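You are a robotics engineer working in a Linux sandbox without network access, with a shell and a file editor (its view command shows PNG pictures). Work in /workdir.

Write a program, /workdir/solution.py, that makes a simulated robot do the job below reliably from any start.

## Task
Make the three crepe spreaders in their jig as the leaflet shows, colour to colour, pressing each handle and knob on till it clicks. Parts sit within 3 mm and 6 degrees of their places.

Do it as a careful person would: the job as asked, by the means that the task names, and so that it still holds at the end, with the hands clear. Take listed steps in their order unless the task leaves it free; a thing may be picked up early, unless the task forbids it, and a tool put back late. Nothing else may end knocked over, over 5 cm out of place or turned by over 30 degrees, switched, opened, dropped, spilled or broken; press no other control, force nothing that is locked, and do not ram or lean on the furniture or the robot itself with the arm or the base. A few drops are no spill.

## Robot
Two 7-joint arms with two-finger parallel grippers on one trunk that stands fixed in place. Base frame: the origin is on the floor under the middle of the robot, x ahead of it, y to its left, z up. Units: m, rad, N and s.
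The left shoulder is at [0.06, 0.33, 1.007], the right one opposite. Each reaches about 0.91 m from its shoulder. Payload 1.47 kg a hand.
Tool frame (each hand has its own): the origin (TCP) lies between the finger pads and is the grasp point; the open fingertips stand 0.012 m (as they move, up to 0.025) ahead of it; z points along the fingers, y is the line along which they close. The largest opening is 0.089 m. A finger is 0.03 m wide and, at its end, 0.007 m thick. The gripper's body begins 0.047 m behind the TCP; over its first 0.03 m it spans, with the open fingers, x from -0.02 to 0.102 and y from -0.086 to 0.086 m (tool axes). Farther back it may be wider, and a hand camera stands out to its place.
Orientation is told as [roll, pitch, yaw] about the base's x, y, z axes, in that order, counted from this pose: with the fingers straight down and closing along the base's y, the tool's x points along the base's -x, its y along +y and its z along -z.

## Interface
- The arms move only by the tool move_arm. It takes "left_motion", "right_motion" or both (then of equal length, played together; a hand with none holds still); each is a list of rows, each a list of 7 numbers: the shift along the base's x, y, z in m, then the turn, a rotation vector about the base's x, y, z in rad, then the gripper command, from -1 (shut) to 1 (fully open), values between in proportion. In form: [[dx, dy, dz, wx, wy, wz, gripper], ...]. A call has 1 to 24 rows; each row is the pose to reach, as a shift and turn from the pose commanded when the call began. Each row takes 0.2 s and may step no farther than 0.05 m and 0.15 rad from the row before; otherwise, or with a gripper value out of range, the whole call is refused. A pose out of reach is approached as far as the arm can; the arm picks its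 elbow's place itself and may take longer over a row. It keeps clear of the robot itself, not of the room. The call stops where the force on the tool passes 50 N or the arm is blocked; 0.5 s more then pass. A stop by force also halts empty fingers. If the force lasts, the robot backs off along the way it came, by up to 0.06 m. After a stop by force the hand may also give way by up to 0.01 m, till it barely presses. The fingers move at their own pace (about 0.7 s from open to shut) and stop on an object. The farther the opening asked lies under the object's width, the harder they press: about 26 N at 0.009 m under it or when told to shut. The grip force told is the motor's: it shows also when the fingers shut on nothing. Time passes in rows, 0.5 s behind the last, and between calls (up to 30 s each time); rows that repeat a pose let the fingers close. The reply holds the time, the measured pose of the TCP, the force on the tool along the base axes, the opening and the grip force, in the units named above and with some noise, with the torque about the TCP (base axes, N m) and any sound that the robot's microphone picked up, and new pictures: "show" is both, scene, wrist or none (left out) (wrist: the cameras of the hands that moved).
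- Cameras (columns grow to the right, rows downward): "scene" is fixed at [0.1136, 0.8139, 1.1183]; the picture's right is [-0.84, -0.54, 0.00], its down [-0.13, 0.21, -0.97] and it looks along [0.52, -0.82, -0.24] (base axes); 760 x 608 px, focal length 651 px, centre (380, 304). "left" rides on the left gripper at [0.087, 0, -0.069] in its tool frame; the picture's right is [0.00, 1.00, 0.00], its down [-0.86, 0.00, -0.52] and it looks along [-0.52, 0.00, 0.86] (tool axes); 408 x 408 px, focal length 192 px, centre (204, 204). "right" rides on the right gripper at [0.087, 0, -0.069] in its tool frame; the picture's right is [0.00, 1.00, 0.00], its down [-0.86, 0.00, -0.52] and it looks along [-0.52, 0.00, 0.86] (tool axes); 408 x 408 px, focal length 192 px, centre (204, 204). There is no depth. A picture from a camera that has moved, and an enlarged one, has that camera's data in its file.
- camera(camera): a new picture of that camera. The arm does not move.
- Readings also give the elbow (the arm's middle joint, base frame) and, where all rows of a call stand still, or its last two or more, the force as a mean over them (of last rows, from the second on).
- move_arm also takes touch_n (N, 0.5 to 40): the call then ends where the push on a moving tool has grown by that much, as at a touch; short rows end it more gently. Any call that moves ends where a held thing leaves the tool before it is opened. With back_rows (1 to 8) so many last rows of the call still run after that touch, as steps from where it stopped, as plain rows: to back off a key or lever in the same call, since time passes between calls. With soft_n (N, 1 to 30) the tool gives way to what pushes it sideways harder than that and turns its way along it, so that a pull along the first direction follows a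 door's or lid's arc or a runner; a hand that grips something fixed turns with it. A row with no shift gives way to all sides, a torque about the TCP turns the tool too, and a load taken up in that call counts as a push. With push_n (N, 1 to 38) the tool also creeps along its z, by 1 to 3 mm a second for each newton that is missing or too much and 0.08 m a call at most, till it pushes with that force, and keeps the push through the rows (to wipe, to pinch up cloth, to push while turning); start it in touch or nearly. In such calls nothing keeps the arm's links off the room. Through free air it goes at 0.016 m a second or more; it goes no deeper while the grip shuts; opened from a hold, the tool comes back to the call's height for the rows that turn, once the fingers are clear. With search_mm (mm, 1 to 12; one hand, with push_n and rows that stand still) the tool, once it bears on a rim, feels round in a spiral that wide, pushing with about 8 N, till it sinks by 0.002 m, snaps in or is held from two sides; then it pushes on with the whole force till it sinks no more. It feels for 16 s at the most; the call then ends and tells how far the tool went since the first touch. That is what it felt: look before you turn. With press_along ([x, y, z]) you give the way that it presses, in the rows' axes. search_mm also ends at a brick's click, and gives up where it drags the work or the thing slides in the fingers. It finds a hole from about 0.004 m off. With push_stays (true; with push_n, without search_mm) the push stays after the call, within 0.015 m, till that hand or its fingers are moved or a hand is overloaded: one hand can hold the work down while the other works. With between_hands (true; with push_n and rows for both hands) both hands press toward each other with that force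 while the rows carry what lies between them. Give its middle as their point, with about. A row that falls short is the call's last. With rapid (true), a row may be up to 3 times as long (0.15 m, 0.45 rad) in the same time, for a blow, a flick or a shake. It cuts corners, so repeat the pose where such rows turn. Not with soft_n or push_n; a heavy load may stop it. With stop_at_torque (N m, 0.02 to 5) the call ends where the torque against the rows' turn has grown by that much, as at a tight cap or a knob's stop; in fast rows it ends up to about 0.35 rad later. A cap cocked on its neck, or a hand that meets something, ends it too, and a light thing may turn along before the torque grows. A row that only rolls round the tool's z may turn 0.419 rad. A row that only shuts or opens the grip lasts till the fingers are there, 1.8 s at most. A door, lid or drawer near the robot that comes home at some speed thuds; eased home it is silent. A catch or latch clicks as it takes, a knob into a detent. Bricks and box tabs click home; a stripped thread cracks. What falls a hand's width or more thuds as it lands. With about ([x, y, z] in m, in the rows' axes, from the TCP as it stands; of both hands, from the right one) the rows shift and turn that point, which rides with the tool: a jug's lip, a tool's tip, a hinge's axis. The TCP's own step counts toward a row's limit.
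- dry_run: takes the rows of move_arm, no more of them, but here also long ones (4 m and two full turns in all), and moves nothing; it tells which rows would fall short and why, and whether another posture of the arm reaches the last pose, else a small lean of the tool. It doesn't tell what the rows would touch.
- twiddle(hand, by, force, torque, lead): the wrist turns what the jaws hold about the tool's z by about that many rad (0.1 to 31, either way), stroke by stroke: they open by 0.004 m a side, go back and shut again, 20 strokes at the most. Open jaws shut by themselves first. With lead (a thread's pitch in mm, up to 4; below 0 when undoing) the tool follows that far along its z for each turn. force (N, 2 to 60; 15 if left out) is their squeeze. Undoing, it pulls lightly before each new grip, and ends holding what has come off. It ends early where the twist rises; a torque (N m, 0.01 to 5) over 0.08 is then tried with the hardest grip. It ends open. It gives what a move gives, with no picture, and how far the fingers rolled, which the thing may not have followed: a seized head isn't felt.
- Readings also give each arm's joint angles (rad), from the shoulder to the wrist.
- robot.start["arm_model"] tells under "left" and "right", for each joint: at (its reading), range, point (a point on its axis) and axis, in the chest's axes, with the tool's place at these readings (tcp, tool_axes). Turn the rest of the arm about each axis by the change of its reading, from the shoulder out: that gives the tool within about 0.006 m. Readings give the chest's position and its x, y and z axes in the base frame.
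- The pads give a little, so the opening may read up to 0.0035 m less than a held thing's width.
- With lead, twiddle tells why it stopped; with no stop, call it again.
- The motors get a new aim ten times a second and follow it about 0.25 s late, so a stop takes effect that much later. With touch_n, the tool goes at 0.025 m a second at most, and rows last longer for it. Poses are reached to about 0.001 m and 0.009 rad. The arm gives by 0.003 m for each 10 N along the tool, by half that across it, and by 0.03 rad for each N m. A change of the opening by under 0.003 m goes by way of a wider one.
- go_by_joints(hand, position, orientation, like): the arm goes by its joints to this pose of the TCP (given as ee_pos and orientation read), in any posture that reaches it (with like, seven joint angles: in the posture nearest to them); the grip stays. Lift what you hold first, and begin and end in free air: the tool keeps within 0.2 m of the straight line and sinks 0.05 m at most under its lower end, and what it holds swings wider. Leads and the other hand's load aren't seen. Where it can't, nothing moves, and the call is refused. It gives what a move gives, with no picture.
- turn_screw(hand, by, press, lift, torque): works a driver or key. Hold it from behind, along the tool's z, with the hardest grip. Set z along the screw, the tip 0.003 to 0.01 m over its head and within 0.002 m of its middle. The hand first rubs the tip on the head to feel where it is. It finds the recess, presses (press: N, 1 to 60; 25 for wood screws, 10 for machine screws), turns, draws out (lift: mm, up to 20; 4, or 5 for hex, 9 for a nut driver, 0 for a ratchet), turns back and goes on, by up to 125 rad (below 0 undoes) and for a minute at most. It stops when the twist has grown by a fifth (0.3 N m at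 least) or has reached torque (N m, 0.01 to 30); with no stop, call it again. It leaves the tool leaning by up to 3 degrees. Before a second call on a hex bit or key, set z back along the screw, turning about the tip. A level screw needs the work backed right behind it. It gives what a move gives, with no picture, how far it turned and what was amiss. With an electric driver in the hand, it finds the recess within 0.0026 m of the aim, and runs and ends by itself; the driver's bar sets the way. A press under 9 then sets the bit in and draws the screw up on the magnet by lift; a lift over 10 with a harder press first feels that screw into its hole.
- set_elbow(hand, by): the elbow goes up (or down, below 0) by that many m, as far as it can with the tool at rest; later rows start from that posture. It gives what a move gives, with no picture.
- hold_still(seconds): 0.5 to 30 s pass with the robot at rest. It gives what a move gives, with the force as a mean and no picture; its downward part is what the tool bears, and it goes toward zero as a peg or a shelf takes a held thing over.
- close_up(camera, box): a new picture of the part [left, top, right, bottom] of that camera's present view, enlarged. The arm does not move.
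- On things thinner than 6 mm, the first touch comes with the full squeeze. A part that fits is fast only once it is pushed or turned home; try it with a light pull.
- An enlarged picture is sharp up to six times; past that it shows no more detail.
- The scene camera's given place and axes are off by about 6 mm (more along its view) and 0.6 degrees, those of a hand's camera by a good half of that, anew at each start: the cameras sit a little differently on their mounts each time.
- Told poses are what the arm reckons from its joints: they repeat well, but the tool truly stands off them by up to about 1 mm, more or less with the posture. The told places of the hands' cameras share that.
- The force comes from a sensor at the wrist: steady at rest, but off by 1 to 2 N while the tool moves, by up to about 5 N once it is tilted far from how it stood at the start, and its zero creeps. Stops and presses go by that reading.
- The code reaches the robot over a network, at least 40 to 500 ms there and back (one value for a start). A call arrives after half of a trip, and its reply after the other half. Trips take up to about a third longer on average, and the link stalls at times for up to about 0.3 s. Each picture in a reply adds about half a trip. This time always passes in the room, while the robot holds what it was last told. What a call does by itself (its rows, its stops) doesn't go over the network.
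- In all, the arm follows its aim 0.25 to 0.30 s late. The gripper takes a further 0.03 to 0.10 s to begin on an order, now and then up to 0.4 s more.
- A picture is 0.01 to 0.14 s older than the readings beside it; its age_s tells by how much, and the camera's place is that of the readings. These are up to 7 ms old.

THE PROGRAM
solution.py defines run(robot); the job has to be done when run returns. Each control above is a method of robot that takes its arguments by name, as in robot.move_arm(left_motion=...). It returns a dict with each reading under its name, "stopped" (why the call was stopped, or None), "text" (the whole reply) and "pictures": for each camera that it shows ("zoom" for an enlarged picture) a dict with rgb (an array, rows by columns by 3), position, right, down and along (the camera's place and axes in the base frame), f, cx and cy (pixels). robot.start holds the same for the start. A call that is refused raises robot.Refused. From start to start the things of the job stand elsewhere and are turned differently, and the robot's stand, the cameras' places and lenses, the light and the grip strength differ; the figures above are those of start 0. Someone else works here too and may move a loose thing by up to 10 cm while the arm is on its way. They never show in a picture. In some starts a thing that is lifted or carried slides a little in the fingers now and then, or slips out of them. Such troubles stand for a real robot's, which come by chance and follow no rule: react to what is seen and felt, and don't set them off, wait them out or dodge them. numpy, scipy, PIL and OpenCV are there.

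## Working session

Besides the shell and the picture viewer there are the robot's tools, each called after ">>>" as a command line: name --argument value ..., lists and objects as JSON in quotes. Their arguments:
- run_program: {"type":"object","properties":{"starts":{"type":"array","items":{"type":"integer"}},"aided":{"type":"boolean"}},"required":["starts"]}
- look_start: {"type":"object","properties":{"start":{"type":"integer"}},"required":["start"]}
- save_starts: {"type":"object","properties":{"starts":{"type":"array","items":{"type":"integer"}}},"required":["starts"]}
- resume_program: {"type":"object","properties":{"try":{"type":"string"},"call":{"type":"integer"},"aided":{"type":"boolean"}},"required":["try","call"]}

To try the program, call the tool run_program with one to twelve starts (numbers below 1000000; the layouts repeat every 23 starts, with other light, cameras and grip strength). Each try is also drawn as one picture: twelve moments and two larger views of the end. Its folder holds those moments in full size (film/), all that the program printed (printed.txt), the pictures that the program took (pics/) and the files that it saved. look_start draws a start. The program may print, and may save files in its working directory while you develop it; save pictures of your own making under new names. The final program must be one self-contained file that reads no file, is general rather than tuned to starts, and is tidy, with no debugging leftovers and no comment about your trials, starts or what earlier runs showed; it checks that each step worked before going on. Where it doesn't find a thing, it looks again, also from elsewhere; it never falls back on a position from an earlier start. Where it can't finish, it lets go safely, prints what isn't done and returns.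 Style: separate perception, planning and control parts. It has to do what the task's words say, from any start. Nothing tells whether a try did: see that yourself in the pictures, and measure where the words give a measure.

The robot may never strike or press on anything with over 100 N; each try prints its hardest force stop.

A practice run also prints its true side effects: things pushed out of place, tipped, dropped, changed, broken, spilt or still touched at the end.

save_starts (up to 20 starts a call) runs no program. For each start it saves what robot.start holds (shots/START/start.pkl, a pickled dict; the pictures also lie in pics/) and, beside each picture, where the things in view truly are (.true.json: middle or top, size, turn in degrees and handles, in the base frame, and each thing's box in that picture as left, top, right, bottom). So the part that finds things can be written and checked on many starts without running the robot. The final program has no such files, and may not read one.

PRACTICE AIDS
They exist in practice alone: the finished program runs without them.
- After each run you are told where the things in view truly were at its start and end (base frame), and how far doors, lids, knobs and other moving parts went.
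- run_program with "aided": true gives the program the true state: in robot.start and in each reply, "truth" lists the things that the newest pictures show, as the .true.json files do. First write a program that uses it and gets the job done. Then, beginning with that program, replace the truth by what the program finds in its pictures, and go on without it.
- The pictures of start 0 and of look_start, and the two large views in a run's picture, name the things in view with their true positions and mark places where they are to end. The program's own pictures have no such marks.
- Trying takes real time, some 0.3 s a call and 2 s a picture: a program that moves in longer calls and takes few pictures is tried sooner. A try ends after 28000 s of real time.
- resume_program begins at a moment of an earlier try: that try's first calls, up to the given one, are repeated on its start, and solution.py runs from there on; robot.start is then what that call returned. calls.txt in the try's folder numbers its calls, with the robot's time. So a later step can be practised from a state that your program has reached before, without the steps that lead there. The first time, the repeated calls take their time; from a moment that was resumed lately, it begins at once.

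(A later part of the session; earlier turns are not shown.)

>>> run_program --starts '[100,101,102,103,104,105,106,107,108,109,110,111]' --aided true

```text
start 100: the program ran to its end; ended at 555 s after 281 calls; force stops 0; side effects: none; picture: runs/019_start100/film.png
truly, at the start (base frame, m): short spreader bar middle [0.619, 0.356, 0.75], turned 13.0 degrees; medium spreader bar middle [0.441, -0.008, 0.75], turned 155.0 degrees; long spreader bar middle [0.386, 0.225, 0.75], turned -169.0 degrees; short spreader handle middle [0.653, -0.276, 0.821], turned -95.0 degrees; red handle knob middle [0.493, -0.318, 0.755], turned -173.0 degrees; medium spreader handle middle [0.663, -0.176, 0.831], turned -95.0 degrees; green handle knob middle [0.792, -0.021, 0.755], turned -33.0 degrees; long spreader handle middle [0.658, -0.226, 0.841], turned -95.0 degrees; blue handle knob middle [0.466, -0.152, 0.755], turned 37.0 degrees; handle stand middle [0.658, -0.226, 0.751], turned -95.0 degrees
truly, at the end (base frame, m): short spreader bar middle [0.64, 0.16, 0.762], turned 90.0 degrees; medium spreader bar middle [0.641, 0.075, 0.762], turned -90.0 degrees; long spreader bar middle [0.64, -0.009, 0.762], turned 90.0 degrees; short spreader handle middle [0.64, 0.16, 0.831], turned -81.0 degrees; red handle knob middle [0.64, 0.16, 0.907], turned -113.0 degrees; medium spreader handle middle [0.641, 0.075, 0.841], turned -49.0 degrees; green handle knob middle [0.641, 0.075, 0.927], turned 12.0 degrees; long spreader handle middle [0.64, -0.009, 0.851], turned -96.0 degrees; blue handle knob middle [0.64, -0.009, 0.947], turned -9.0 degrees; handle stand middle [0.658, -0.226, 0.751], turned -95.0 degrees
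[555] All three spreaders are made.

start 101: the program ran to its end; ended at 639 s after 316 calls; force stops 0; side effects: none; picture: runs/019_start101/film.png
truly, at the start (base frame, m): short spreader bar middle [0.734, 0.35, 0.75], turned 5.0 degrees; medium spreader bar middle [0.425, 0.076, 0.75], turned -54.0 degrees; long spreader bar middle [0.586, 0.296, 0.75], turned -99.0 degrees; short spreader handle middle [0.755, -0.26, 0.821], turned -58.0 degrees; red handle knob middle [0.494, -0.43, 0.755], turned -7.0 degrees; medium spreader handle middle [0.701, -0.175, 0.831], turned -58.0 degrees; green handle knob middle [0.489, -0.137, 0.755], turned 45.0 degrees; long spreader handle middle [0.728, -0.218, 0.841], turned -58.0 degrees; blue handle knob middle [0.799, 0.062, 0.755], turned -180.0 degrees; handle stand middle [0.728, -0.218, 0.751], turned -58.0 degrees
truly, at the end (base frame, m): short spreader bar middle [0.641, 0.11, 0.762], turned 90.0 degrees; medium spreader bar middle [0.64, 0.025, 0.762], turned -90.0 degrees; long spreader bar middle [0.64, -0.059, 0.762], turned -90.0 degrees; short spreader handle middle [0.641, 0.11, 0.831], turned -51.0 degrees; red handle knob middle [0.641, 0.11, 0.907], turned 8.0 degrees; medium spreader handle middle [0.64, 0.025, 0.841], turned -28.0 degrees; green handle knob middle [0.64, 0.025, 0.927], turned 0.0 degrees; long spreader handle middle [0.64, -0.059, 0.851], turned -47.0 degrees; blue handle knob middle [0.64, -0.059, 0.947], turned 165.0 degrees
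[248] blue bar: the fingers missed it
[639] All three spreaders are made.

start 102: the program ran to its end; ended at 598 s after 276 calls; force stops 0; side effects: none; picture: runs/019_start102/film.png
truly, at the start (base frame, m): short spreader bar middle [0.673, 0.396, 0.75], turned 169.0 degrees; medium spreader bar middle [0.446, -0.019, 0.75], turned 14.0 degrees; long spreader bar middle [0.402, 0.273, 0.75], turned 11.0 degrees; short spreader handle middle [0.599, -0.248, 0.821], turned -107.0 degrees; red handle knob middle [0.846, -0.207, 0.755], turned 177.0 degrees; medium spreader handle middle [0.628, -0.153, 0.831], turned -107.0 degrees; green handle knob middle [0.71, -0.37, 0.755], turned 11.0 degrees; long spreader handle middle [0.613, -0.2, 0.841], turned -107.0 degrees; blue handle knob middle [0.468, -0.198, 0.755], turned -83.0 degrees; handle stand middle [0.613, -0.2, 0.751], turned -107.0 degrees
truly, at the end (base frame, m): short spreader bar middle [0.64, 0.16, 0.762], turned 90.0 degrees; medium spreader bar middle [0.64, 0.075, 0.762], turned 90.0 degrees; long spreader bar middle [0.64, -0.01, 0.762], turned 90.0 degrees; short spreader handle middle [0.64, 0.16, 0.831], turned -93.0 degrees; red handle knob middle [0.64, 0.16, 0.907], turned 167.0 degrees; medium spreader handle middle [0.64, 0.075, 0.841], turned -62.0 degrees; green handle knob middle [0.64, 0.075, 0.927], turned 11.0 degrees; long spreader handle middle [0.64, -0.01, 0.851], turned -79.0 degrees; blue handle knob middle [0.64, -0.01, 0.947], turned -113.0 degrees; handle stand middle [0.613, -0.201, 0.751], turned -107.0 degrees
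[598] All three spreaders are made.

start 103: the program ran to its end; ended at 568 s after 286 calls; force stops 0; side effects: none; picture: runs/019_start103/film.png
truly, at the start (base frame, m): short spreader bar middle [0.674, 0.35, 0.75], turned -170.0 degrees; medium spreader bar middle [0.443, 0.297, 0.75], turned -16.0 degrees; long spreader bar middle [0.696, 0.195, 0.75], turned 69.0 degrees; short spreader handle middle [0.7, -0.315, 0.821], turned -90.0 degrees; red handle knob middle [0.568, -0.213, 0.755], turned 97.0 degrees; medium spreader handle middle [0.7, -0.215, 0.831], turned -90.0 degrees; green handle knob middle [0.629, -0.264, 0.755], turned -100.0 degrees; long spreader handle middle [0.7, -0.265, 0.841], turned -90.0 degrees; blue handle knob middle [0.813, -0.178, 0.755], turned 127.0 degrees; handle stand middle [0.7, -0.265, 0.751], turned -90.0 degrees
truly, at the end (base frame, m): short spreader bar middle [0.64, 0.11, 0.762], turned -90.0 degrees; medium spreader bar middle [0.641, 0.025, 0.762], turned -90.0 degrees; long spreader bar middle [0.639, -0.06, 0.762], turned 90.0 degrees; short spreader handle middle [0.64, 0.11, 0.831], turned -90.0 degrees; red handle knob middle [0.64, 0.11, 0.907], turned 80.0 degrees; medium spreader handle middle [0.641, 0.025, 0.841], turned -78.0 degrees; green handle knob middle [0.641, 0.025, 0.927], turned -100.0 degrees; long spreader handle middle [0.639, -0.06, 0.851], turned -91.0 degrees; blue handle knob middle [0.639, -0.06, 0.947], turned 127.0 degrees; handle stand middle [0.7, -0.265, 0.751], turned -90.0 degrees
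[198] green bar: it slipped out
[568] All three spreaders are made.

start 104: the program ran to its end; ended at 512 s after 290 calls; force stops 0; side effects: none; picture: runs/019_start104/film.png
truly, at the start (base frame, m): short spreader bar middle [0.722, 0.363, 0.75], turned -90.0 degrees; medium spreader bar middle [0.571, 0.366, 0.75], turned -54.0 degrees; long spreader bar middle [0.447, 0.196, 0.75], turned 23.0 degrees; short spreader handle middle [0.646, -0.196, 0.821], turned -73.0 degrees; red handle knob middle [0.846, -0.059, 0.755], turned 14.0 degrees; medium spreader handle middle [0.616, -0.101, 0.831], turned -73.0 degrees; green handle knob middle [0.522, -0.097, 0.755], turned 92.0 degrees; long spreader handle middle [0.631, -0.148, 0.841], turned -73.0 degrees; blue handle knob middle [0.41, -0.123, 0.755], turned 143.0 degrees; handle stand middle [0.631, -0.148, 0.751], turned -73.0 degrees
truly, at the end (base frame, m): short spreader bar middle [0.641, 0.21, 0.762], turned -90.0 degrees; medium spreader bar middle [0.64, 0.125, 0.762], turned -90.0 degrees; long spreader bar middle [0.639, 0.04, 0.762], turned 90.0 degrees; short spreader handle middle [0.641, 0.21, 0.831], turned -71.0 degrees; red handle knob middle [0.641, 0.21, 0.907], turned 31.0 degrees; medium spreader handle middle [0.64, 0.125, 0.841], turned -41.0 degrees; green handle knob middle [0.64, 0.125, 0.927], turned 50.0 degrees; long spreader handle middle [0.639, 0.04, 0.851], turned -39.0 degrees; blue handle knob middle [0.639, 0.04, 0.947], turned 128.0 degrees; handle stand middle [0.631, -0.149, 0.751], turned -73.0 degrees
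[512] All three spreaders are made.

start 105: the program ran to its end; ended at 635 s after 329 calls; force stops 0; side effects: none; picture: runs/019_start105/film.png
truly, at the start (base frame, m): short spreader bar middle [0.404, 0.195, 0.75], turned 138.0 degrees; medium spreader bar middle [0.361, 0.316, 0.75], turned -77.0 degrees; long spreader bar middle [0.668, 0.354, 0.75], turned 10.0 degrees; short spreader handle middle [0.728, -0.212, 0.821], turned -88.0 degrees; red handle knob middle [0.424, -0.022, 0.755], turned 5.0 degrees; medium spreader handle middle [0.724, -0.112, 0.831], turned -88.0 degrees; green handle knob middle [0.611, -0.264, 0.755], turned 72.0 degrees; long spreader handle middle [0.726, -0.162, 0.841], turned -88.0 degrees; blue handle knob middle [0.516, -0.351, 0.755], turned 50.0 degrees
truly, at the end (base frame, m): short spreader bar middle [0.641, 0.16, 0.762], turned 90.0 degrees; medium spreader bar middle [0.641, 0.075, 0.762], turned -90.0 degrees; long spreader bar middle [0.641, -0.009, 0.762], turned 90.0 degrees; short spreader handle middle [0.641, 0.16, 0.831], turned -74.0 degrees; red handle knob middle [0.641, 0.16, 0.907], turned 50.0 degrees; medium spreader handle middle [0.641, 0.075, 0.841], turned -71.0 degrees; green handle knob middle [0.641, 0.075, 0.927], turned 56.0 degrees; long spreader handle middle [0.641, -0.009, 0.851], turned -67.0 degrees; blue handle knob middle [0.641, -0.009, 0.947], turned 66.0 degrees
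[635] All three spreaders are made.

start 106: the program ran to its end; ended at 912 s after 460 calls; force stops 0; side effects: none; picture: runs/019_start106/film.png
truly, at the start (base frame, m): short spreader bar middle [0.458, 0.42, 0.75], turned -141.0 degrees; medium spreader bar middle [0.53, 0.228, 0.75], turned 88.0 degrees; long spreader bar middle [0.699, 0.289, 0.75], turned -165.0 degrees; short spreader handle middle [0.81, -0.262, 0.821], turned -95.0 degrees; red handle knob middle [0.441, -0.063, 0.755], turned 175.0 degrees; medium spreader handle middle [0.819, -0.162, 0.831], turned -95.0 degrees; green handle knob middle [0.435, -0.406, 0.755], turned -67.0 degrees; long spreader handle middle [0.815, -0.212, 0.841], turned -95.0 degrees; blue handle knob middle [0.739, -0.227, 0.755], turned -177.0 degrees
truly, at the end (base frame, m): short spreader bar middle [0.641, 0.11, 0.762], turned -90.0 degrees; medium spreader bar middle [0.641, 0.026, 0.762], turned 90.0 degrees; long spreader bar middle [0.641, -0.06, 0.762], turned 90.0 degrees; short spreader handle middle [0.641, 0.11, 0.831], turned -83.0 degrees; red handle knob middle [0.641, 0.11, 0.907], turned -146.0 degrees; medium spreader handle middle [0.641, 0.026, 0.841], turned -50.0 degrees; green handle knob middle [0.641, 0.026, 0.927], turned 64.0 degrees; long spreader handle middle [0.641, -0.06, 0.851], turned -94.0 degrees; blue handle knob middle [0.641, -0.06, 0.947], turned 164.0 degrees
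[278] blue bar: the fingers missed it
[563] green knob: it slipped out
[681] blue knob: it slipped out
[735] blue knob: it slipped out
[912] All three spreaders are made.

start 107: the program ran to its end; ended at 557 s after 290 calls; force stops 0; side effects: none; picture: runs/019_start107/film.png
truly, at the start (base frame, m): short spreader bar middle [0.71, 0.169, 0.75], turned -166.0 degrees; medium spreader bar middle [0.449, 0.1, 0.75], turned -32.0 degrees; long spreader bar middle [0.617, 0.319, 0.75], turned 23.0 degrees; short spreader handle middle [0.654, -0.436, 0.821], turned -115.0 degrees; red handle knob middle [0.68, -0.259, 0.755], turned -63.0 degrees; medium spreader handle middle [0.696, -0.346, 0.831], turned -115.0 degrees; green handle knob middle [0.52, -0.335, 0.755], turned -139.0 degrees; long spreader handle middle [0.675, -0.391, 0.841], turned -115.0 degrees; blue handle knob middle [0.781, -0.399, 0.755], turned -93.0 degrees
truly, at the end (base frame, m): short spreader bar middle [0.641, 0.01, 0.762], turned -90.0 degrees; medium spreader bar middle [0.641, -0.075, 0.762], turned -90.0 degrees; long spreader bar middle [0.64, -0.16, 0.762], turned 90.0 degrees; short spreader handle middle [0.641, 0.01, 0.831], turned -100.0 degrees; red handle knob middle [0.641, 0.01, 0.907], turned -63.0 degrees; medium spreader handle middle [0.641, -0.075, 0.841], turned -13.0 degrees; green handle knob middle [0.641, -0.075, 0.927], turned -123.0 degrees; long spreader handle middle [0.64, -0.16, 0.851], turned -101.0 degrees; blue handle knob middle [0.64, -0.16, 0.947], turned -95.0 degrees; handle stand middle [0.676, -0.391, 0.751], turned -115.0 degrees
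[557] All three spreaders are made.

start 108: the program ran to its end; ended at 494 s after 269 calls; force stops 0; side effects: none; picture: runs/019_start108/film.png
truly, at the start (base frame, m): short spreader bar middle [0.712, 0.337, 0.75], turned 26.0 degrees; medium spreader bar middle [0.378, 0.119, 0.75], turned -83.0 degrees; long spreader bar middle [0.615, 0.272, 0.75], turned 177.0 degrees; short spreader handle middle [0.674, -0.466, 0.821], turned -100.0 degrees; red handle knob middle [0.822, -0.248, 0.755], turned 123.0 degrees; medium spreader handle middle [0.692, -0.367, 0.831], turned -100.0 degrees; green handle knob middle [0.566, -0.282, 0.755], turned 0.0 degrees; long spreader handle middle [0.683, -0.416, 0.841], turned -100.0 degrees; blue handle knob middle [0.468, -0.385, 0.755], turned 155.0 degrees; handle stand middle [0.683, -0.416, 0.751], turned -100.0 degrees
truly, at the end (base frame, m): short spreader bar middle [0.641, 0.01, 0.762], turned 90.0 degrees; medium spreader bar middle [0.641, -0.075, 0.762], turned -90.0 degrees; long spreader bar middle [0.641, -0.159, 0.762], turned -90.0 degrees; short spreader handle middle [0.641, 0.01, 0.831], turned -101.0 degrees; red handle knob middle [0.641, 0.01, 0.907], turned 108.0 degrees; medium spreader handle middle [0.641, -0.075, 0.841], turned -84.0 degrees; green handle knob middle [0.641, -0.075, 0.927], turned -12.0 degrees; long spreader handle middle [0.641, -0.159, 0.851], turned -102.0 degrees; blue handle knob middle [0.641, -0.159, 0.947], turned -160.0 degrees; handle stand middle [0.683, -0.418, 0.751], turned -100.0 degrees
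[494] All three spreaders are made.

start 109: the program ran to its end; ended at 572 s after 294 calls; force stops 0; side effects: none; picture: runs/019_start109/film.png
truly, at the start (base frame, m): short spreader bar middle [0.7, 0.519, 0.75], turned 166.0 degrees; medium spreader bar middle [0.566, 0.517, 0.75], turned -24.0 degrees; long spreader bar middle [0.661, 0.345, 0.75], turned -67.0 degrees; short spreader handle middle [0.669, -0.173, 0.821], turned -105.0 degrees; red handle knob middle [0.49, -0.167, 0.755], turned 26.0 degrees; medium spreader handle middle [0.695, -0.077, 0.831], turned -105.0 degrees; green handle knob middle [0.439, -0.005, 0.755], turned -44.0 degrees; long spreader handle middle [0.682, -0.125, 0.841], turned -105.0 degrees; blue handle knob middle [0.818, -0.115, 0.755], turned 144.0 degrees; handle stand middle [0.682, -0.125, 0.751], turned -105.0 degrees
truly, at the end (base frame, m): short spreader bar middle [0.641, 0.21, 0.762], turned 90.0 degrees; medium spreader bar middle [0.64, 0.124, 0.762], turned -90.0 degrees; long spreader bar middle [0.64, 0.04, 0.762], turned -90.0 degrees; short spreader handle middle [0.641, 0.21, 0.831], turned -90.0 degrees; red handle knob middle [0.641, 0.21, 0.907], turned 71.0 degrees; medium spreader handle middle [0.64, 0.124, 0.841], turned -80.0 degrees; green handle knob middle [0.64, 0.124, 0.927], turned -43.0 degrees; long spreader handle middle [0.64, 0.04, 0.851], turned -106.0 degrees; blue handle knob middle [0.64, 0.04, 0.947], turned 115.0 degrees; handle stand middle [0.683, -0.127, 0.751], turned -105.0 degrees
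[572] All three spreaders are made.

start 110: the program ran to its end; ended at 568 s after 306 calls; force stops 0; side effects: none; picture: runs/019_start110/film.png
truly, at the start (base frame, m): short spreader bar middle [0.693, 0.346, 0.75], turned -172.0 degrees; medium spreader bar middle [0.626, 0.333, 0.75], turned -169.0 degrees; long spreader bar middle [0.491, 0.369, 0.75], turned -157.0 degrees; short spreader handle middle [0.728, -0.332, 0.821], turned -116.0 degrees; red handle knob middle [0.625, -0.255, 0.755], turned 159.0 degrees; medium spreader handle middle [0.772, -0.243, 0.831], turned -116.0 degrees; green handle knob middle [0.568, -0.304, 0.755], turned -148.0 degrees; long spreader handle middle [0.75, -0.288, 0.841], turned -116.0 degrees; blue handle knob middle [0.429, 0.079, 0.755], turned 9.0 degrees; handle stand middle [0.75, -0.288, 0.751], turned -116.0 degrees
truly, at the end (base frame, m): short spreader bar middle [0.641, 0.11, 0.762], turned -90.0 degrees; medium spreader bar middle [0.639, 0.026, 0.762], turned -90.0 degrees; long spreader bar middle [0.64, -0.06, 0.762], turned -90.0 degrees; short spreader handle middle [0.641, 0.11, 0.831], turned -101.0 degrees; red handle knob middle [0.641, 0.11, 0.907], turned 159.0 degrees; medium spreader handle middle [0.639, 0.026, 0.841], turned -57.0 degrees; green handle knob middle [0.639, 0.026, 0.927], turned -147.0 degrees; long spreader handle middle [0.64, -0.06, 0.851], turned -108.0 degrees; blue handle knob middle [0.64, -0.06, 0.947], turned 14.0 degrees; handle stand middle [0.75, -0.288, 0.751], turned -117.0 degrees
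[568] All three spreaders are made.

start 111: the program ran to its end; ended at 530 s after 289 calls; force stops 0; side effects: none; picture: runs/019_start111/film.png
truly, at the start (base frame, m): short spreader bar middle [0.698, 0.375, 0.75], turned 175.0 degrees; medium spreader bar middle [0.49, 0.302, 0.75], turned 21.0 degrees; long spreader bar middle [0.661, 0.211, 0.75], turned 96.0 degrees; short spreader handle middle [0.708, -0.302, 0.821], turned -119.0 degrees; red handle knob middle [0.589, -0.206, 0.755], turned 52.0 degrees; medium spreader handle middle [0.757, -0.214, 0.831], turned -119.0 degrees; green handle knob middle [0.598, -0.429, 0.755], turned -101.0 degrees; long spreader handle middle [0.732, -0.258, 0.841], turned -119.0 degrees; blue handle knob middle [0.833, -0.078, 0.755], turned 140.0 degrees
truly, at the end (base frame, m): short spreader bar middle [0.641, 0.111, 0.762], turned 90.0 degrees; medium spreader bar middle [0.64, 0.025, 0.762], turned 90.0 degrees; long spreader bar middle [0.641, -0.06, 0.762], turned 90.0 degrees; short spreader handle middle [0.641, 0.111, 0.831], turned -115.0 degrees; red handle knob middle [0.641, 0.111, 0.907], turned 51.0 degrees; medium spreader handle middle [0.64, 0.025, 0.841], turned -72.0 degrees; green handle knob middle [0.64, 0.025, 0.927], turned -85.0 degrees; long spreader handle middle [0.641, -0.06, 0.851], turned -120.0 degrees; blue handle knob middle [0.641, -0.06, 0.947], turned -174.0 degrees; handle stand middle [0.732, -0.257, 0.751], turned -119.0 degrees
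[194] green bar: the fingers missed it
[530] All three spreaders are made.
```

```bash
cd /workdir && cat dev/seg.sh; dev/seg.sh 019_start106 520 760 230 | cut -c1-230
```

```text
#!/bin/bash
# seg.sh RUN t0 t1 [width]
awk -v a=$2 -v b=$3 '{t=substr($0,2,6)+0} t>=a && t<=b' /workdir/runs/$1/log.txt | sed -e 's/array(//g; s/  */ /g; s/{.show.: .wrist.}/LOOK/; s/the force on the tool changed.*/touch/; s/stopped in row//; s/(\(left\|right\) hand)//' | cut -c1-${4:-200}
[ 522.2] #242 r 19 [201. 20.5 139.3] p=[0.6404, 0.0602, 0.9495] w=0.0252 F=[-0.6, 0.3, -0.9] q=[-0.34 1.18 1.4 1.35 -0.74 1.01 -0.75] 
[ 523.2] #243 r 1 [0. 0. 0.] LOOK p=[0.6402, 0.0602, 0.9494] w=0.0252 F=[-0.5, 0.6, -1.1] 
[ 523.2] find_held red knob v[52] p=[0.6389 0.056 0.9166] z=[0.003 0.009 1. ] yaw=30.3 sup=1.00 pnt=1.00 n=127 e=0.13 TRUE c=[0.641, 0.057, 0.933] tilt=3 err=[-2.1 -0.9 -1.9] (0.0s)
[ 523.2] find_base red handle v[51, 53] p=[0.6385 0.1103 0.7711] z=[ 0.002 -0.004 1. ] yaw=0.1 sup=0.84 pnt=0.38 n=116 e=0.27 TRUE c=[0.641, 0.11, 0.831] tilt=0 err=[-2.4 0.1 -0.9] (0.0s)
[ 527.0] #246 r 11 [ -0.1 53.4 -10.4] {'touch_n': 6} p=[0.6412, 0.1134, 0.9397] w=0.0252 F=[-0.4, 0.4, -0.7] q=[-0.18 1.21 1.34 1.23 -0.74 0.97 -0.72] 
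[ 528.0] #247 r 1 [0. 0. 0.] LOOK p=[0.6409, 0.1137, 0.9396] w=0.0252 F=[-0.6, 0.6, -0.9] 
[ 528.0] fit_turned_knob red knob v[55] p=[0.6352 0.1121 0.9099] z=[ 0.235 -0.077 0.969] yaw=4.6 sup=0.89 pnt=0.89 n=106 e=0.36 TRUE c=[0.641, 0.11, 0.923] tilt=2 err=[-2.4 1. 0.9] (0.4s)
[ 528.0] find_held red knob v[55] p=[0.6396 0.1098 0.9065] z=[-0.001 -0.016 1. ] yaw=29.9 sup=0.90 pnt=0.89 n=112 e=0.29 TRUE c=[0.641, 0.11, 0.923] tilt=2 err=[-1.4 -0.4 -2. ] (0.5s)
[ 528.0] LOWER
[ 531.7] #249 r 10 [ 0. 0. -14.4] {'touch_n': 5} p=[0.6406, 0.1138, 0.9254] w=0.0252 F=[-0.2, 0.4, -1.0] q=[-0.18 1.23 1.33 1.24 -0.75 0.95 -0.73] 
[ 533.7] #250 r 6 [ 0. 0. -10.2] {'touch_n': 14} p=[0.6407, 0.1145, 0.9232] w=0.0252 F=[-2.2, 0.0, 8.5] heard: snap 
[ 534.7] #251 r 1 [0.1 0.7 8. ] p=[0.6405, 0.1149, 0.9232] w=0.0252 F=[-0.2, 0.6, -0.3] 
[ 534.7] LOWER -> True
[ 534.7] RELEASE
[ 536.3] #252 r 2 [0. 0. 0.] p=[0.6406, 0.1148, 0.923] w=0.0462 F=[-0.5, 0.3, -0.8] 
[ 538.3] #253 r 6 [ 0. 0. 65.] p=[0.6403, 0.1149, 0.9884] w=0.0462 F=[-0.3, 0.1, -1.1] 
[ 538.3] FIT_PART green knob
[ 538.3] PICK green knob ('right', [-1.05, 0.85]), [-0.0023, 0.004 , 0.0292]), 0.046, [ 0.13, -0.1 , 0.25, 2.18, 2.21, -1.13, -1.27])) (1.7s)
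[ 541.8] #255 r 4 [ 0. 0. 71.6] p=[0.6402, 0.1147, 1.0598] w=0.0462 F=[-0.2, 0.4, -0.9] 
[ 546.0] #256 r J p=[0.4312, -0.4029, 1.0594] w=0.0462 F=[0.4, -0.2, -0.3] q=[ 0. -0.1 0.36 2.17 2.22 -1.12 -1.28] 
[ 549.1] #257 r 12 [ 0.3 0.3 -225. ] p=[0.4318, -0.4023, 0.8348] w=0.0462 F=[0.3, 0.1, -0.1] q=[ 0.12 0.4 0.36 2.55 1.64 -0.99 -0.26] 
[ 550.1] #258 r 1 [0. 0. 0.] LOOK p=[0.4318, -0.4023, 0.835] w=0.0462 F=[0.5, -0.1, -0.1] 
[ 550.1] find_again green knob v[56] p=[ 0.4329 -0.4059 0.7401] z=[0. 0. 1.] yaw=-0.1 sup=1.00 pnt=0.99 n=31 e=0.30 TRUE c=[0.435, -0.406, 0.755] tilt=0 err=[-2.1 0.2 -0.4] (0.0s)
[ 553.9] #259 r 14 [ -1.2 0.5 -65.7] {'touch_n': 6} p=[0.4307, -0.4017, 0.7698] w=0.0462 F=[0.6, 0.3, -0.2] q=[ 0.16 0.63 0.3 2.54 1.46 -1.02 -0.01] 
[ 555.4] #260 r 2 [0. 0. 0.] p=[0.4304, -0.4016, 0.7697] w=0.0255 F=[0.6, 0.2, 0.0] 
[ 557.0] #261 r 4 [ 0. 0. 40.] p=[0.4306, -0.402, 0.8095] w=0.0255 F=[0.1, 0.2, -0.1] 
[ 558.0] #262 r 1 [0. 0. 0.] LOOK p=[0.4306, -0.402, 0.8093] w=0.0255 F=[0.4, 0.1, -0.3] 
[ 558.0] find_held green knob v[58] p=[ 0.4315 -0.4069 0.7785] z=[0. 0.001 1. ] yaw=-0.1 sup=1.00 pnt=1.00 n=129 e=0.10 TRUE c=[0.433, -0.407, 0.794] tilt=1 err=[-1.5 0.1 -1. ] (0.1s)
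[ 558.0] INSERT
[ 558.0] BRING
[ 562.8] #265 r 24 [ 99.4 469.7 30. ] p=[0.4832, -0.1502, 0.8389] w=0.0 F=[-0.5, 0.7, 0.3] q=[ 0.43 0.59 0.54 2.21 1.61 -1.11 -0.52] STOP  16 : the held thing left the tool; the commanded pose is now the measured one
[ 562.8] PRINT green knob: it slipped out
[ 562.8] FREE_HANDS
[ 562.8] RELEASE
[ 564.4] #266 r 2 [0. 0. 0.] p=[0.4837, -0.1521, 0.8388] w=0.0459 F=[0.1, 0.0, -0.3] 
[ 566.4] #267 r 6 [ 0. 0. 65.] p=[0.4832, -0.1522, 0.9038] w=0.0459 F=[0.5, 0.3, 0.3] 
[ 566.4] FIT_PART green knob
[ 566.4] FIND green knob
[ 569.2] #269 r 8 [ 0. 0. 156.2] p=[0.4833, -0.1519, 1.0603] w=0.0459 F=[0.4, 0.3, 0.0] 
[ 573.1] #270 r J p=[0.4823, -0.1559, 1.0597] w=0.0459 F=[-0.3, 0.2, -0.5] q=[ 0.27 -0.2 0.11 2.03 0.03 1.16 -0.02] 
[ 574.7] #271 r 2 [0. 0. 0.] p=[0.4825, -0.1559, 1.0601] w=0.0887 F=[-0.2, 0.4, -0.6] 
[ 576.5] #272 r 5 [ -0.2 0.3 -74.9] p=[0.4821, -0.155, 0.9855] w=0.0887 F=[0.1, 0.3, -0.4] 
[ 577.5] #273 r 1 [0. 0. 0.] LOOK p=[0.4822, -0.1551, 0.9857] w=0.0887 F=[0.1, 0.2, -0.6] 
[ 577.5] find_anyhow green knob v[59] p=[ 0.3413 -0.0141 0.7674] z=[ 0.196 -0.087 0.977] yaw=-6.7 sup=0.89 pnt=0.88 n=17 e=0.32 TRUE c=[0.323, -0.003, 0.753] tilt=97 err=[ 21.1 -12.3 28.6] (0.1s)
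[ 577.5] fit_turned_knob green knob v[60] p=[0.3313 0.0064 0.755 ] z=[-0.658 -0.743 -0.124] yaw=32.5 sup=1.00 pnt=1.00 n=114 e=0.14 TRUE c=[0.323, -0.003, 0.753] tilt=97 err=[-1.3 -1.4 0.2] (0.3s)
[ 580.5] #276 r 4 [ 0. 0. 74.3] p=[0.4819, -0.1549, 1.0601] w=0.0887 F=[-0.2, 0.3, -0.8] 
[ 582.7] #277 r J p=[0.4208, -0.0233, 1.06] w=0.0887 F=[0.0, 0.3, -0.5] q=[ 0.63 -0.14 0.06 1.96 0.04 1.17 -0.22] 
[ 586.5] #278 r 11 [-113.8 0.6 -174.3] p=[0.3063, -0.0222, 0.8857] w=0.0887 F=[-0.1, 0.1, -0.4] q=[ 0.7 -0.24 0.2 2.58 0.07 0.64 -0.06] 
[ 587.5] #279 r 1 [0. 0. 0.] LOOK p=[0.3064, -0.0224, 0.8857] w=0.0887 F=[-0.4, 0.1, -0.4] 
[ 587.5] find_anyhow green knob v[61] p=[0.3257 0.0015 0.76 ] z=[-0.065 -0.054 0.996] yaw=-8.7 sup=0.83 pnt=0.82 n=24 e=0.45 TRUE c=[0.323, -0.003, 0.753] tilt=97 err=[ 1.8 3.7 21.4] (0.0s)
[ 587.5] fit_turned_knob green knob v[62] p=[0.3308 0.0068 0.7545] z=[-0.662 -0.741 -0.111] yaw=38.4 sup=1.00 pnt=1.00 n=160 e=0.08 TRUE c=[0.323, -0.003, 0.753] tilt=97 err=[-1.8 -0.9 -0.1] (0.4s)
[ 587.5] fit_turned_knob green knob v[60, 62] p=[0.3307 0.0067 0.7541] z=[-0.658 -0.742 -0.124] yaw=-4.2 sup=1.00 pnt=1.00 n=274 e=0.11 TRUE c=[0.323, -0.003, 0.753] tilt=97 err=[-1.9 -1. -0.7] (0.6s)
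[ 587.5] fit_sightings green knob ([ 0.3211, -0.004 , 0.7523]), [-0.658, -0.742, -0.124])) TRUE c=[0.323, -0.003, 0.753] tilt=97
[ 587.5] PICK green knob ('left', [-2.28, -0.15]), [-0.0176, 0.0047, 0.0149]), 0.046, [ 0.59, 0.15, 0.25, 1.58, -0.17, 1.53, -1.43])) (0.8s)
[ 592.7] #282 r 10 [113.6 0. 174.3] p=[0.4202, -0.022, 1.0598] w=0.0887 F=[-0.6, 0.2, -0.8] q=[ 0.6 -0.14 0.09 1.97 0.04 1.16 -0.22] 
[ 595.4] #283 r J p=[0.4709, -0.4035, 1.0798] w=0.0887 F=[0.3, 0.4, 0.0] q=[-0.13 -0.52 -0.03 2.34 -0.04 0.92 0.05] 
[ 598.0] #284 l J p=[0.4203, -0.0075, 1.0604] w=0.0415 F=[0.0, 0.0, -0.2] q=[ 0.57 0.15 0.27 1.58 -0.17 1.54 -1.43] 
[ 599.4] #285 l 2 [0. 0. 0.] p=[0.4203, -0.0067, 1.06] w=0.0456 F=[-0.4, 0.0, -0.4] 
[ 602.6] #286 l 12 [ -99.5 -0.5 -224.7] p=[0.3199, -0.0074, 0.8347] w=0.0456 F=[-0.4, -0.1, -0.3] q=[ 0.63 0.16 0.34 2.25 -0.22 0.89 -1.18] 
[ 603.6] #287 l 1 [0. 0. 0.] LOOK p=[0.3202, -0.0075, 0.835] w=0.0456 F=[-0.4, -0.1, -0.3] 
[ 603.6] find_again green knob v[63] p=[0.3328 0.0064 0.754 ] z=[-0.673 -0.729 -0.124] yaw=-5.3 sup=1.00 pnt=0.99 n=35 e=0.29 TRUE c=[0.323, -0.003, 0.753] tilt=97 err=[ 0. -1.2 -0.8] (0.0s)
[ 607.1] #288 l 13 [ 2.4 0.1 -64.9] {'touch_n': 6} p=[0.3233, -0.0081, 0.7704] w=0.0456 F=[-0.3, 0.0, 0.1] q=[ 0.65 0.31 0.3 2.27 -0.33 0.73 -1.09] 
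[ 608.5] #289 l 2 [0. 0. 0.] p=[0.3232, -0.0076, 0.77] w=0.0255 F=[-0.4, 0.1, -0.2] 
[ 610.0] #290 l 4 [ 0. 0. 40.] p=[0.3226, -0.0072, 0.8108] w=0.0255 F=[-0.5, 0.4, -0.5] 
[ 611.0] #291 l 1 [0. 0. 0.] LOOK p=[0.3227, -0.0071, 0.8105] w=0.0255 F=[-0.4, -0.2, -0.5] 
[ 611.0] find_held green knob v[65] p=[0.3336 0.0067 0.7942] z=[-0.67 -0.731 -0.131] yaw=-3.7 sup=0.98 pnt=0.98 n=113 e=0.11 TRUE c=[0.323, -0.003, 0.794] tilt=97 err=[ 0.9 -0.9 -1.7] (0.0s)
[ 611.0] INSERT
[ 611.0] BRING
[ 619.5] #294 l 24 [ 51.8 12.6 383.3] p=[0.3749, 0.0052, 1.1939] w=0.0255 F=[-0.5, 0.2, -0.8] q=[ 0.42 -0.05 0.21 1.48 0.31 1.69 -1.13] 
[ 623.1] #295 l 14 [103.3 25.5 -0.1] p=[0.4779, 0.0302, 1.1929] w=0.0255 F=[-0.5, 0.4, -0.5] q=[ 0.43 -0.47 0.2 2.34 1.03 0.26 -0.97] 
[ 624.2] #296 l J p=[0.4863, 0.0323, 1.194] w=0.0255 F=[-0.4, 0.5, -0.5] q=[ 0.44 -0.45 0.24 2.34 1.16 0.11 -1.05] 
[ 625.5] #297 l J p=[0.4935, 0.034, 1.1933] w=0.0255 F=[-0.3, 0.4, -0.5] q=[ 0.6 -0.39 0.16 2.31 1.39 -0.08 -1.26] 
[ 627.0] #298 l J p=[0.5007, 0.0357, 1.1938] w=0.0255 F=[-0.4, 0.3, -0.6] q=[ 1.06 -0.36 -0.21 2.39 0.99 -0.37 -0.92] 
[ 631.5] #299 l 19 [ 73.5 7.6 -240. ] p=[0.5738, 0.0438, 0.9538] w=0.0255 F=[-0.5, -0.1, -0.4] q=[ 0.98 0.67 -0.32 2.34 0.46 -1.32 0.12] 
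[ 632.5] #300 l 1 [0. 0. 0.] LOOK p=[0.5737, 0.0438, 0.9536] w=0.0255 F=[-0.7, 0.2, -0.7] 
[ 632.5] fit_turned_knob green knob v[67] p=[0.5899 0.0403 0.935 ] z=[ 0.283 -0.052 0.958] yaw=5.5 sup=0.95 pnt=0.95 n=117 e=0.25 TRUE c=[0.59, 0.039, 0.953] tilt=1 err=[ 4. 0.5 -4.1] (0.6s)
[ 632.5] find_held green knob v[67] p=[0.5907 0.0403 0.937 ] z=[0.022 0.005 1. ] yaw=-0.3 sup=0.91 pnt=0.91 n=115 e=0.21 TRUE c=[0.59, 0.039, 0.953] tilt=1 err=[ 1. 1.4 -1.5] (0.6s)
[ 632.5] find_base green handle v[66, 68] p=[0.6414 0.026 0.7704] z=[0.003 0.005 1. ] yaw=-0.0 sup=0.96 pnt=0.81 n=27 e=0.23 TRUE c=[0.641, 0.026, 0.841] tilt=0 err=[ 0.6 0.4 -1.6] (0.0s)
[ 636.9] #303 l 11 [ 50.9 -13.6 -11.9] {'touch_n': 6} p=[0.625, 0.0303, 0.9415] w=0.0255 F=[-0.6, 0.1, -0.5] q=[ 0.92 0.8 -0.33 2.13 0.43 -1.25 0.12] 
[ 637.9] #304 l 1 [0. 0. 0.] LOOK p=[0.6248, 0.0302, 0.9417] w=0.0255 F=[-0.6, 0.1, -0.4] 
[ 637.9] fit_turned_knob green knob v[70] p=[0.6421 0.0269 0.9257] z=[-0.005 0.009 1. ] yaw=8.2 sup=0.92 pnt=0.92 n=116 e=0.23 TRUE c=[0.641, 0.025, 0.941] tilt=2 err=[ 1.1 2. -0.8] (0.6s)
[ 637.9] find_held green knob v[70] p=[0.6422 0.0269 0.9256] z=[0.004 0.006 1. ] yaw=-0.2 sup=0.92 pnt=0.92 n=116 e=0.22 TRUE c=[0.641, 0.025, 0.941] tilt=2 err=[ 1.2 2. -0.9] (0.8s)
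[ 637.9] LOWER
[ 641.9] #306 l 10 [ 0. 0. -14.1] {'touch_n': 5} p=[0.6248, 0.0299, 0.9281] w=0.0255 F=[-0.7, 0.4, 0.1] q=[ 0.92 0.84 -0.32 2.12 0.44 -1.27 0.13] 
[ 643.8] #307 l 6 [ 0. 0. -10.5] {'touch_n': 14} p=[0.6252, 0.0297, 0.9261] w=0.0255 F=[-3.0, 1.0, 11.3] heard: snap 
[ 644.8] #308 l 1 [ 0.4 -0.2 8.5] p=[0.625, 0.0295, 0.9264] w=0.0255 F=[-0.9, 0.2, 2.1] 
[ 644.8] LOWER -> True
[ 644.8] RELEASE
[ 646.2] #309 l 2 [0. 0. 0.] p=[0.6251, 0.0294, 0.9256] w=0.0456 F=[-0.8, 0.5, -0.4] 
[ 648.2] #310 l 6 [-62.7 17.1 0.4] p=[0.5626, 0.0468, 0.9262] w=0.0456 F=[-0.8, 0.2, -0.3] 
[ 648.2] FIT_PART blue knob
[ 648.2] PICK blue knob ('right', [0.26, 0.85]), [-0.0045, -0.0012, 0.0292]), 0.046, [-0.65, 0.16, 0.82, 2.05, -0.05, 0.14, -0.1 ])) (1.0s)
[ 652.0] #312 l 9 [ 0. 0. 133.8] p=[0.5624, 0.0477, 1.06] w=0.0456 F=[-0.7, 0.5, -0.2] 
[ 655.4] #313 l J p=[0.4698, 0.42, 1.0799] w=0.0456 F=[-0.5, 0.4, -0.4] q=[-0.16 -0.51 -0.04 2.33 -0.03 0.92 0. ] 
[ 658.1] #314 r J p=[0.6999, -0.2284, 1.0602] w=0.0887 F=[-0.2, 0.2, 0.0] q=[-0.61 0.16 0.78 2.05 -0.03 0.13 -0.11] 
[ 659.7] #315 r 2 [0. 0. 0.] p=[0.6999, -0.2286, 1.0602] w=0.0456 F=[-0.3, 0.5, -0.2] 
[ 662.9] #316 r 12 [ 34.3 0.6 -226.1] p=[0.7342, -0.2278, 0.8332] w=0.0456 F=[-0.3, 0.4, -0.2] q=[-0.05 0.66 0.16 2. -0.22 -0.35 0. ] 
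[ 663.9] #317 r 1 [0. 0. 0.] LOOK p=[0.7341, -0.2278, 0.8335] w=0.0456 F=[-0.3, 0.1, -0.3] 
[ 663.9] find_again blue knob v[71] p=[ 0.7374 -0.2268 0.7399] z=[-0. -0. 1.] yaw=-0.2 sup=1.00 pnt=0.99 n=31 e=0.20 TRUE c=[0.739, -0.227, 0.755] tilt=0 err=[-1.6 0.2 -0.6] (0.0s)
[ 667.4] #318 r 13 [ -1.2 -0.2 -64.4] {'touch_n': 6} p=[0.7327, -0.2287, 0.7693] w=0.0456 F=[-0.2, 0.4, -0.2] q=[-0. 0.83 0.11 1.95 -0.18 -0.48 -0.02] 
[ 669.0] #319 r 2 [0. 0. 0.] p=[0.7326, -0.2277, 0.7692] w=0.0252 F=[-0.4, 0.4, -0.4] 
[ 670.6] #320 r 4 [ 0. 0. 40.] p=[0.7325, -0.2279, 0.8086] w=0.0252 F=[-0.4, 0.2, -0.4] 
[ 671.6] #321 r 1 [0. 0. 0.] LOOK p=[0.7327, -0.228, 0.8094] w=0.0252 F=[-0.5, 0.5, -0.4] 
[ 671.6] find_held blue knob v[73] p=[ 0.7375 -0.2267 0.7793] z=[-0.001 -0. 1. ] yaw=-0.2 sup=1.00 pnt=1.00 n=122 e=0.04 TRUE c=[0.739, -0.227, 0.795] tilt=1 err=[-1.5 0.3 -1.2] (0.0s)
[ 671.6] INSERT
[ 671.6] BRING
[ 679.0] #324 r 24 [-202.7 210.4 54.9] p=[0.5308, -0.0171, 0.8649] w=0.0252 F=[-0.2, 0.4, -0.2] q=[ 0.88 0.53 0.11 2.03 1.56 -0.71 -0.83] 
[ 681.4] #325 r 10 [ 65. -0.5 123.7] p=[0.5482, -0.0145, 0.9901] w=0.0 F=[-0.5, 1.5, 2.5] q=[ 0.72 0.39 0.24 1.74 1.98 -0.81 -1.47] heard: thud STOP  9 : the held thing left the tool; the commanded pose is now the measured one
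[ 681.4] PRINT blue knob: it slipped out
[ 681.4] FREE_HANDS
[ 681.4] RELEASE
[ 683.0] #326 r 2 [0. 0. 0.] p=[0.5487, -0.0175, 0.9875] w=0.0459 F=[-0.3, 0.3, -0.1] 
[ 685.0] #327 r 6 [ 0. 0. 65.] p=[0.5481, -0.0178, 1.0529] w=0.0459 F=[-0.1, 0.2, -0.4] 
[ 685.0] FIT_PART blue knob
[ 685.0] FIND blue knob
[ 688.9] #328 r J p=[0.5068, -0.0447, 1.0604] w=0.0459 F=[-0.2, 0.5, -0.6] q=[ 0.52 -0.13 0.04 2.05 0.01 0.81 -0.02] 
[ 690.5] #329 r 2 [0. 0. 0.] p=[0.5058, -0.0451, 1.0605] w=0.0887 F=[-0.3, 0.3, -0.5] 
[ 692.9] #330 r 8 [ -0.2 0.2 -82.9] p=[0.506, -0.0448, 0.9771] w=0.0887 F=[-0.3, 0.4, -0.3] 
[ 693.9] #331 r 1 [0. 0. 0.] LOOK p=[0.5061, -0.0449, 0.9775] w=0.0887 F=[-0.2, 0.4, -0.3] 
[ 693.9] find_anyhow blue knob v[74] p=[ 0.5697 -0.0103 0.7683] z=[-0.095 -0.003 0.995] yaw=4.7 sup=0.95 pnt=0.93 n=18 e=0.32 TRUE c=[0.572, -0.01, 0.767] tilt=0 err=[-3.7 -0.3 15.8] (0.2s)
[ 693.9] fit_turned_knob blue knob v[75] p=[ 0.5698 -0.0105 0.7516] z=[0.003 0.002 1. ] yaw=0.5 sup=1.00 pnt=1.00 n=109 e=0.05 TRUE c=[0.572, -0.01, 0.767] tilt=0 err=[-2.2 -0.5 -0.9] (0.5s)
[ 697.9] #334 r 7 [ 0. 0. 82.5] p=[0.5059, -0.0444, 1.0603] w=0.0887 F=[-0.5, 0.6, -0.2] 
[ 700.9] #335 r J p=[0.4895, -0.1045, 1.0606] w=0.0887 F=[-0.5, 1.0, -0.8] q=[ 0.05 -0.12 -0.04 2.48 -1.38 -0.77 0.86] 
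[ 704.5] #336 r 14 [ -0.7 -0. -242.7] p=[0.4886, -0.1037, 0.8174] w=0.0887 F=[-0.4, 0.7, -0.5] q=[ 0.13 0.69 0.01 2.58 -0.69 -1.25 -0.1 ] 
[ 705.5] #337 r 1 [0. 0. 0.] LOOK p=[0.4887, -0.1039, 0.8175] w=0.0887 F=[-0.5, 0.8, -0.6] 
[ 705.5] find_anyhow blue knob v[76] p=[ 0.5648 -0.0152 0.761 ] z=[-0.098 -0.1 0.99 ] yaw=-9.3 sup=1.00 pnt=0.99 n=30 e=0.30 TRUE c=[0.572, -0.01, 0.767] tilt=0 err=[-8.6 -6.7 8.3] (0.2s)
[ 705.5] fit_turned_knob blue knob v[77] p=[ 0.5698 -0.0098 0.7511] z=[0.02 0.002 1. ] yaw=4.6 sup=0.94 pnt=0.94 n=151 e=0.14 TRUE c=[0.572, -0.01, 0.767] tilt=0 err=[-1.9 0.2 -1.4] (0.6s)
[ 705.5] fit_turned_knob blue knob v[75, 77] p=[ 0.5697 -0.0102 0.7517] z=[ 0.004 -0.013 1. ] yaw=-1.5 sup=0.97 pnt=0.97 n=260 e=0.16 TRUE c=[0.572, -0.01, 0.767] tilt=0 err=[-2.3 -0.3 -0.8] (0.9s)
[ 705.5] fit_sightings blue knob ([ 0.5697, -0.0103, 0.7662]), [0., 0., 1.])) TRUE c=[0.572, -0.01, 0.767] tilt=0
[ 705.5] PICK blue knob ('right', [1.57, 0.05]), [0. , 0.0001, 0.0278]), 0.046, [ 0.35, 0.45, 0.27, 1.2 , -0.08, 1.48, -0.97])) (1.0s)
[ 712.6] #340 r 11 [ 0. 0. 242.5] p=[0.4879, -0.1041, 1.0596] w=0.0887 F=[-0.4, 0.9, -0.7] q=[ 0.02 -0.13 -0.01 2.48 -1.37 -0.78 0.86] 
[ 716.3] #341 r J p=[0.5696, -0.0096, 1.06] w=0.0887 F=[-0.2, 0.4, -0.3] q=[ 0.33 0.46 0.31 1.19 -0.1 1.48 -0.96] 
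[ 717.9] #342 r 2 [0. 0. 0.] p=[0.5696, -0.0096, 1.0598] w=0.0456 F=[-0.1, 0.1, -0.2] 
[ 720.9] #343 r 11 [ 0.1 -0.6 -215.4] p=[0.5694, -0.0103, 0.8445] w=0.0456 F=[-0.2, 0.4, -0.4] q=[ 0.34 0.56 0.25 1.66 -0.11 0.91 -0.95] 
[ 721.8] #344 r 1 [0. 0. 0.] LOOK p=[0.5694, -0.0103, 0.845] w=0.0456 F=[-0.1, 0.5, -0.3] 
[ 721.8] find_again blue knob v[78] p=[ 0.5708 -0.011 0.7517] z=[ 0. -0. 1.] yaw=-0.0 sup=0.97 pnt=0.96 n=33 e=0.25 TRUE c=[0.572, -0.01, 0.767] tilt=0 err=[-1.2 -1. -0.8] (0.0s)
[ 725.5] #345 r 14 [ 1.4 -0.6 -65.5] {'touch_n': 6} p=[0.5711, -0.0109, 0.7794] w=0.0456 F=[-0.1, 0.3, -0.3] q=[ 0.35 0.67 0.23 1.68 -0.14 0.78 -0.94] 
[ 726.9] #346 r 2 [0. 0. 0.] p=[0.5709, -0.0109, 0.7792] w=0.0255 F=[-0.1, 0.4, -0.4] 
[ 728.5] #347 r 4 [ 0. 0. 40.] p=[0.571, -0.0107, 0.8188] w=0.0255 F=[0.3, 0.5, -0.6] 
[ 729.5] #348 r 1 [0. 0. 0.] LOOK p=[0.571, -0.0106, 0.8186] w=0.0255 F=[-0.1, 0.5, -0.6] 
[ 729.5] find_held blue knob v[80] p=[ 0.5698 -0.011 0.7913] z=[-0.003 -0.013 1. ] yaw=-0.0 sup=0.99 pnt=0.99 n=125 e=0.12 TRUE c=[0.571, -0.01, 0.806] tilt=1 err=[-1.2 -1.2 -0.2] (0.1s)
[ 729.5] INSERT
[ 729.5] BRING
[ 735.4] #351 r 24 [ 71.8 -95.9 167.1] p=[0.5565, -0.1066, 0.9861] w=0.0 F=[1.0, 1.0, -0.3] q=[ 0.18 0.24 0.26 1.7 -0.04 1.21 -1.13] heard: thud STOP  21 : the held thing left the tool; the commanded pose is now the measured one
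[ 735.4] PRINT blue knob: it slipped out
[ 735.4] FREE_HANDS
[ 735.4] RELEASE
[ 736.9] #352 r 2 [0. 0. 0.] p=[0.556, -0.1075, 0.9858] w=0.0459 F=[-0.2, 0.3, -0.2] 
[ 738.9] #353 r 6 [ 0. 0. 65.] p=[0.5555, -0.1074, 1.0508] w=0.0459 F=[-0.1, 0.6, -0.7] 
[ 738.9] FIT_PART blue knob
[ 738.9] FIND blue knob
[ 741.6] #354 r J p=[0.5032, -0.1303, 1.0599] w=0.0459 F=[-0.1, 0.3, -0.2] q=[ 0.31 -0.27 0.1 2.2 0.04 0.82 -0.03] 
[ 743.1] #355 r 2 [0. 0. 0.] p=[0.5034, -0.1301, 1.0599] w=0.0887 F=[-0.1, 0.8, -0.2] 
[ 745.5] #356 r 8 [ 0.4 -0.4 -82.3] p=[0.5042, -0.1301, 0.9774] w=0.0887 F=[-0.2, 0.3, -0.4] 
[ 746.5] #357 r 1 [0. 0. 0.] LOOK p=[0.5042, -0.1302, 0.9777] w=0.0887 F=[-0.1, 0.4, -0.2] 
[ 746.5] find_anyhow blue knob v[81] p=[ 0.5459 -0.1032 0.7516] z=[-0.038 -0.003 0.999] yaw=-0.5 sup=1.00 pnt=0.98 n=18 e=0.26 TRUE c=[0.547, -0.103, 0.766] tilt=168 err=[-1.6 -0.2 0.1] (0.2s)
[ 746.5] fit_turned_knob blue knob v[82] p=[ 0.5477 -0.1047 0.7785] z=[-0.208 0.109 -0.972] yaw=-46.9 sup=1.00 pnt=1.00 n=110 e=0.10 TRUE c=[0.547, -0.103, 0.766] tilt=168 err=[-2.3 -0.1 -1.6] (0.8s)
[ 750.0] #360 r 5 [ 0. 0. 82.3] p=[0.5043, -0.1303, 1.0605] w=0.0887 F=[-0.1, 0.7, -0.4] 
[ 752.4] #361 r J p=[0.5461, -0.1258, 1.0605] w=0.0887 F=[-0.2, 0.2, -0.4] q=[ 0.16 0.13 0.19 1.63 0.12 1.34 -1.32] 
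[ 755.0] #362 r 9 [ 0.2 -0.7 -163.6] p=[0.5459, -0.127, 0.8962] w=0.0887 F=[0.2, 0.4, -0.8] 
[ 756.0] #363 r 1 [0. 0. 0.] LOOK p=[0.5459, -0.127, 0.8964] w=0.0887 F=[-0.1, 0.7, -0.7] 
[ 756.0] find_anyhow blue knob v[83] p=[ 0.5453 -0.1013 0.7656] z=[-0.017 0.056 0.998] yaw=4.9 sup=0.96 pnt=0.95 n=26 e=0.34 TRUE c=[0.547, -0.103, 0.766] tilt=168 err=[-2. 2.5 14. ] (0.2s)
[ 756.0] fit_turned_knob blue knob v[84] p=[ 0.5479 -0.1052 0.7797] z=[-0.191 0.101 -0.976] yaw=171.0 sup=1.00 pnt=1.00 n=160 e=0.08 TRUE c=[0.547, -0.103, 0.766] tilt=168 err=[-1.8 -0.7 -0.4] (0.6s)
[ 756.0] fit_turned_knob blue knob v[82, 84] p=[ 0.5477 -0.1043 0.7821] z=[-0.185 0.078 -0.98 ] yaw=-35.7 sup=1.00 pnt=1.00 n=270 e=0.20 TRUE c=[0.547, -0.103, 0.766] tilt=168 err=[-2. -0.2 1.9] (0.9s)
[ 756.0] fit_sightings blue knob ([ 0.545 , -0.1032, 0.7679]), [-0.185, 0.078, -0.98 ])) TRUE c=[0.547, -0.103, 0.766] tilt=168
[ 756.0] PICK blue knob None (0.0s)
[ 756.0] REARRANGE blue knob
[ 756.0] PICK blue knob ('right', [-2.19, -0.61]), [0. , 0.0157, 0.0035]), 0.046, [ 0.05, -0.18, 0.1 , 2.12, 0.69, 0.99, 2.08])) (3.3s)
```

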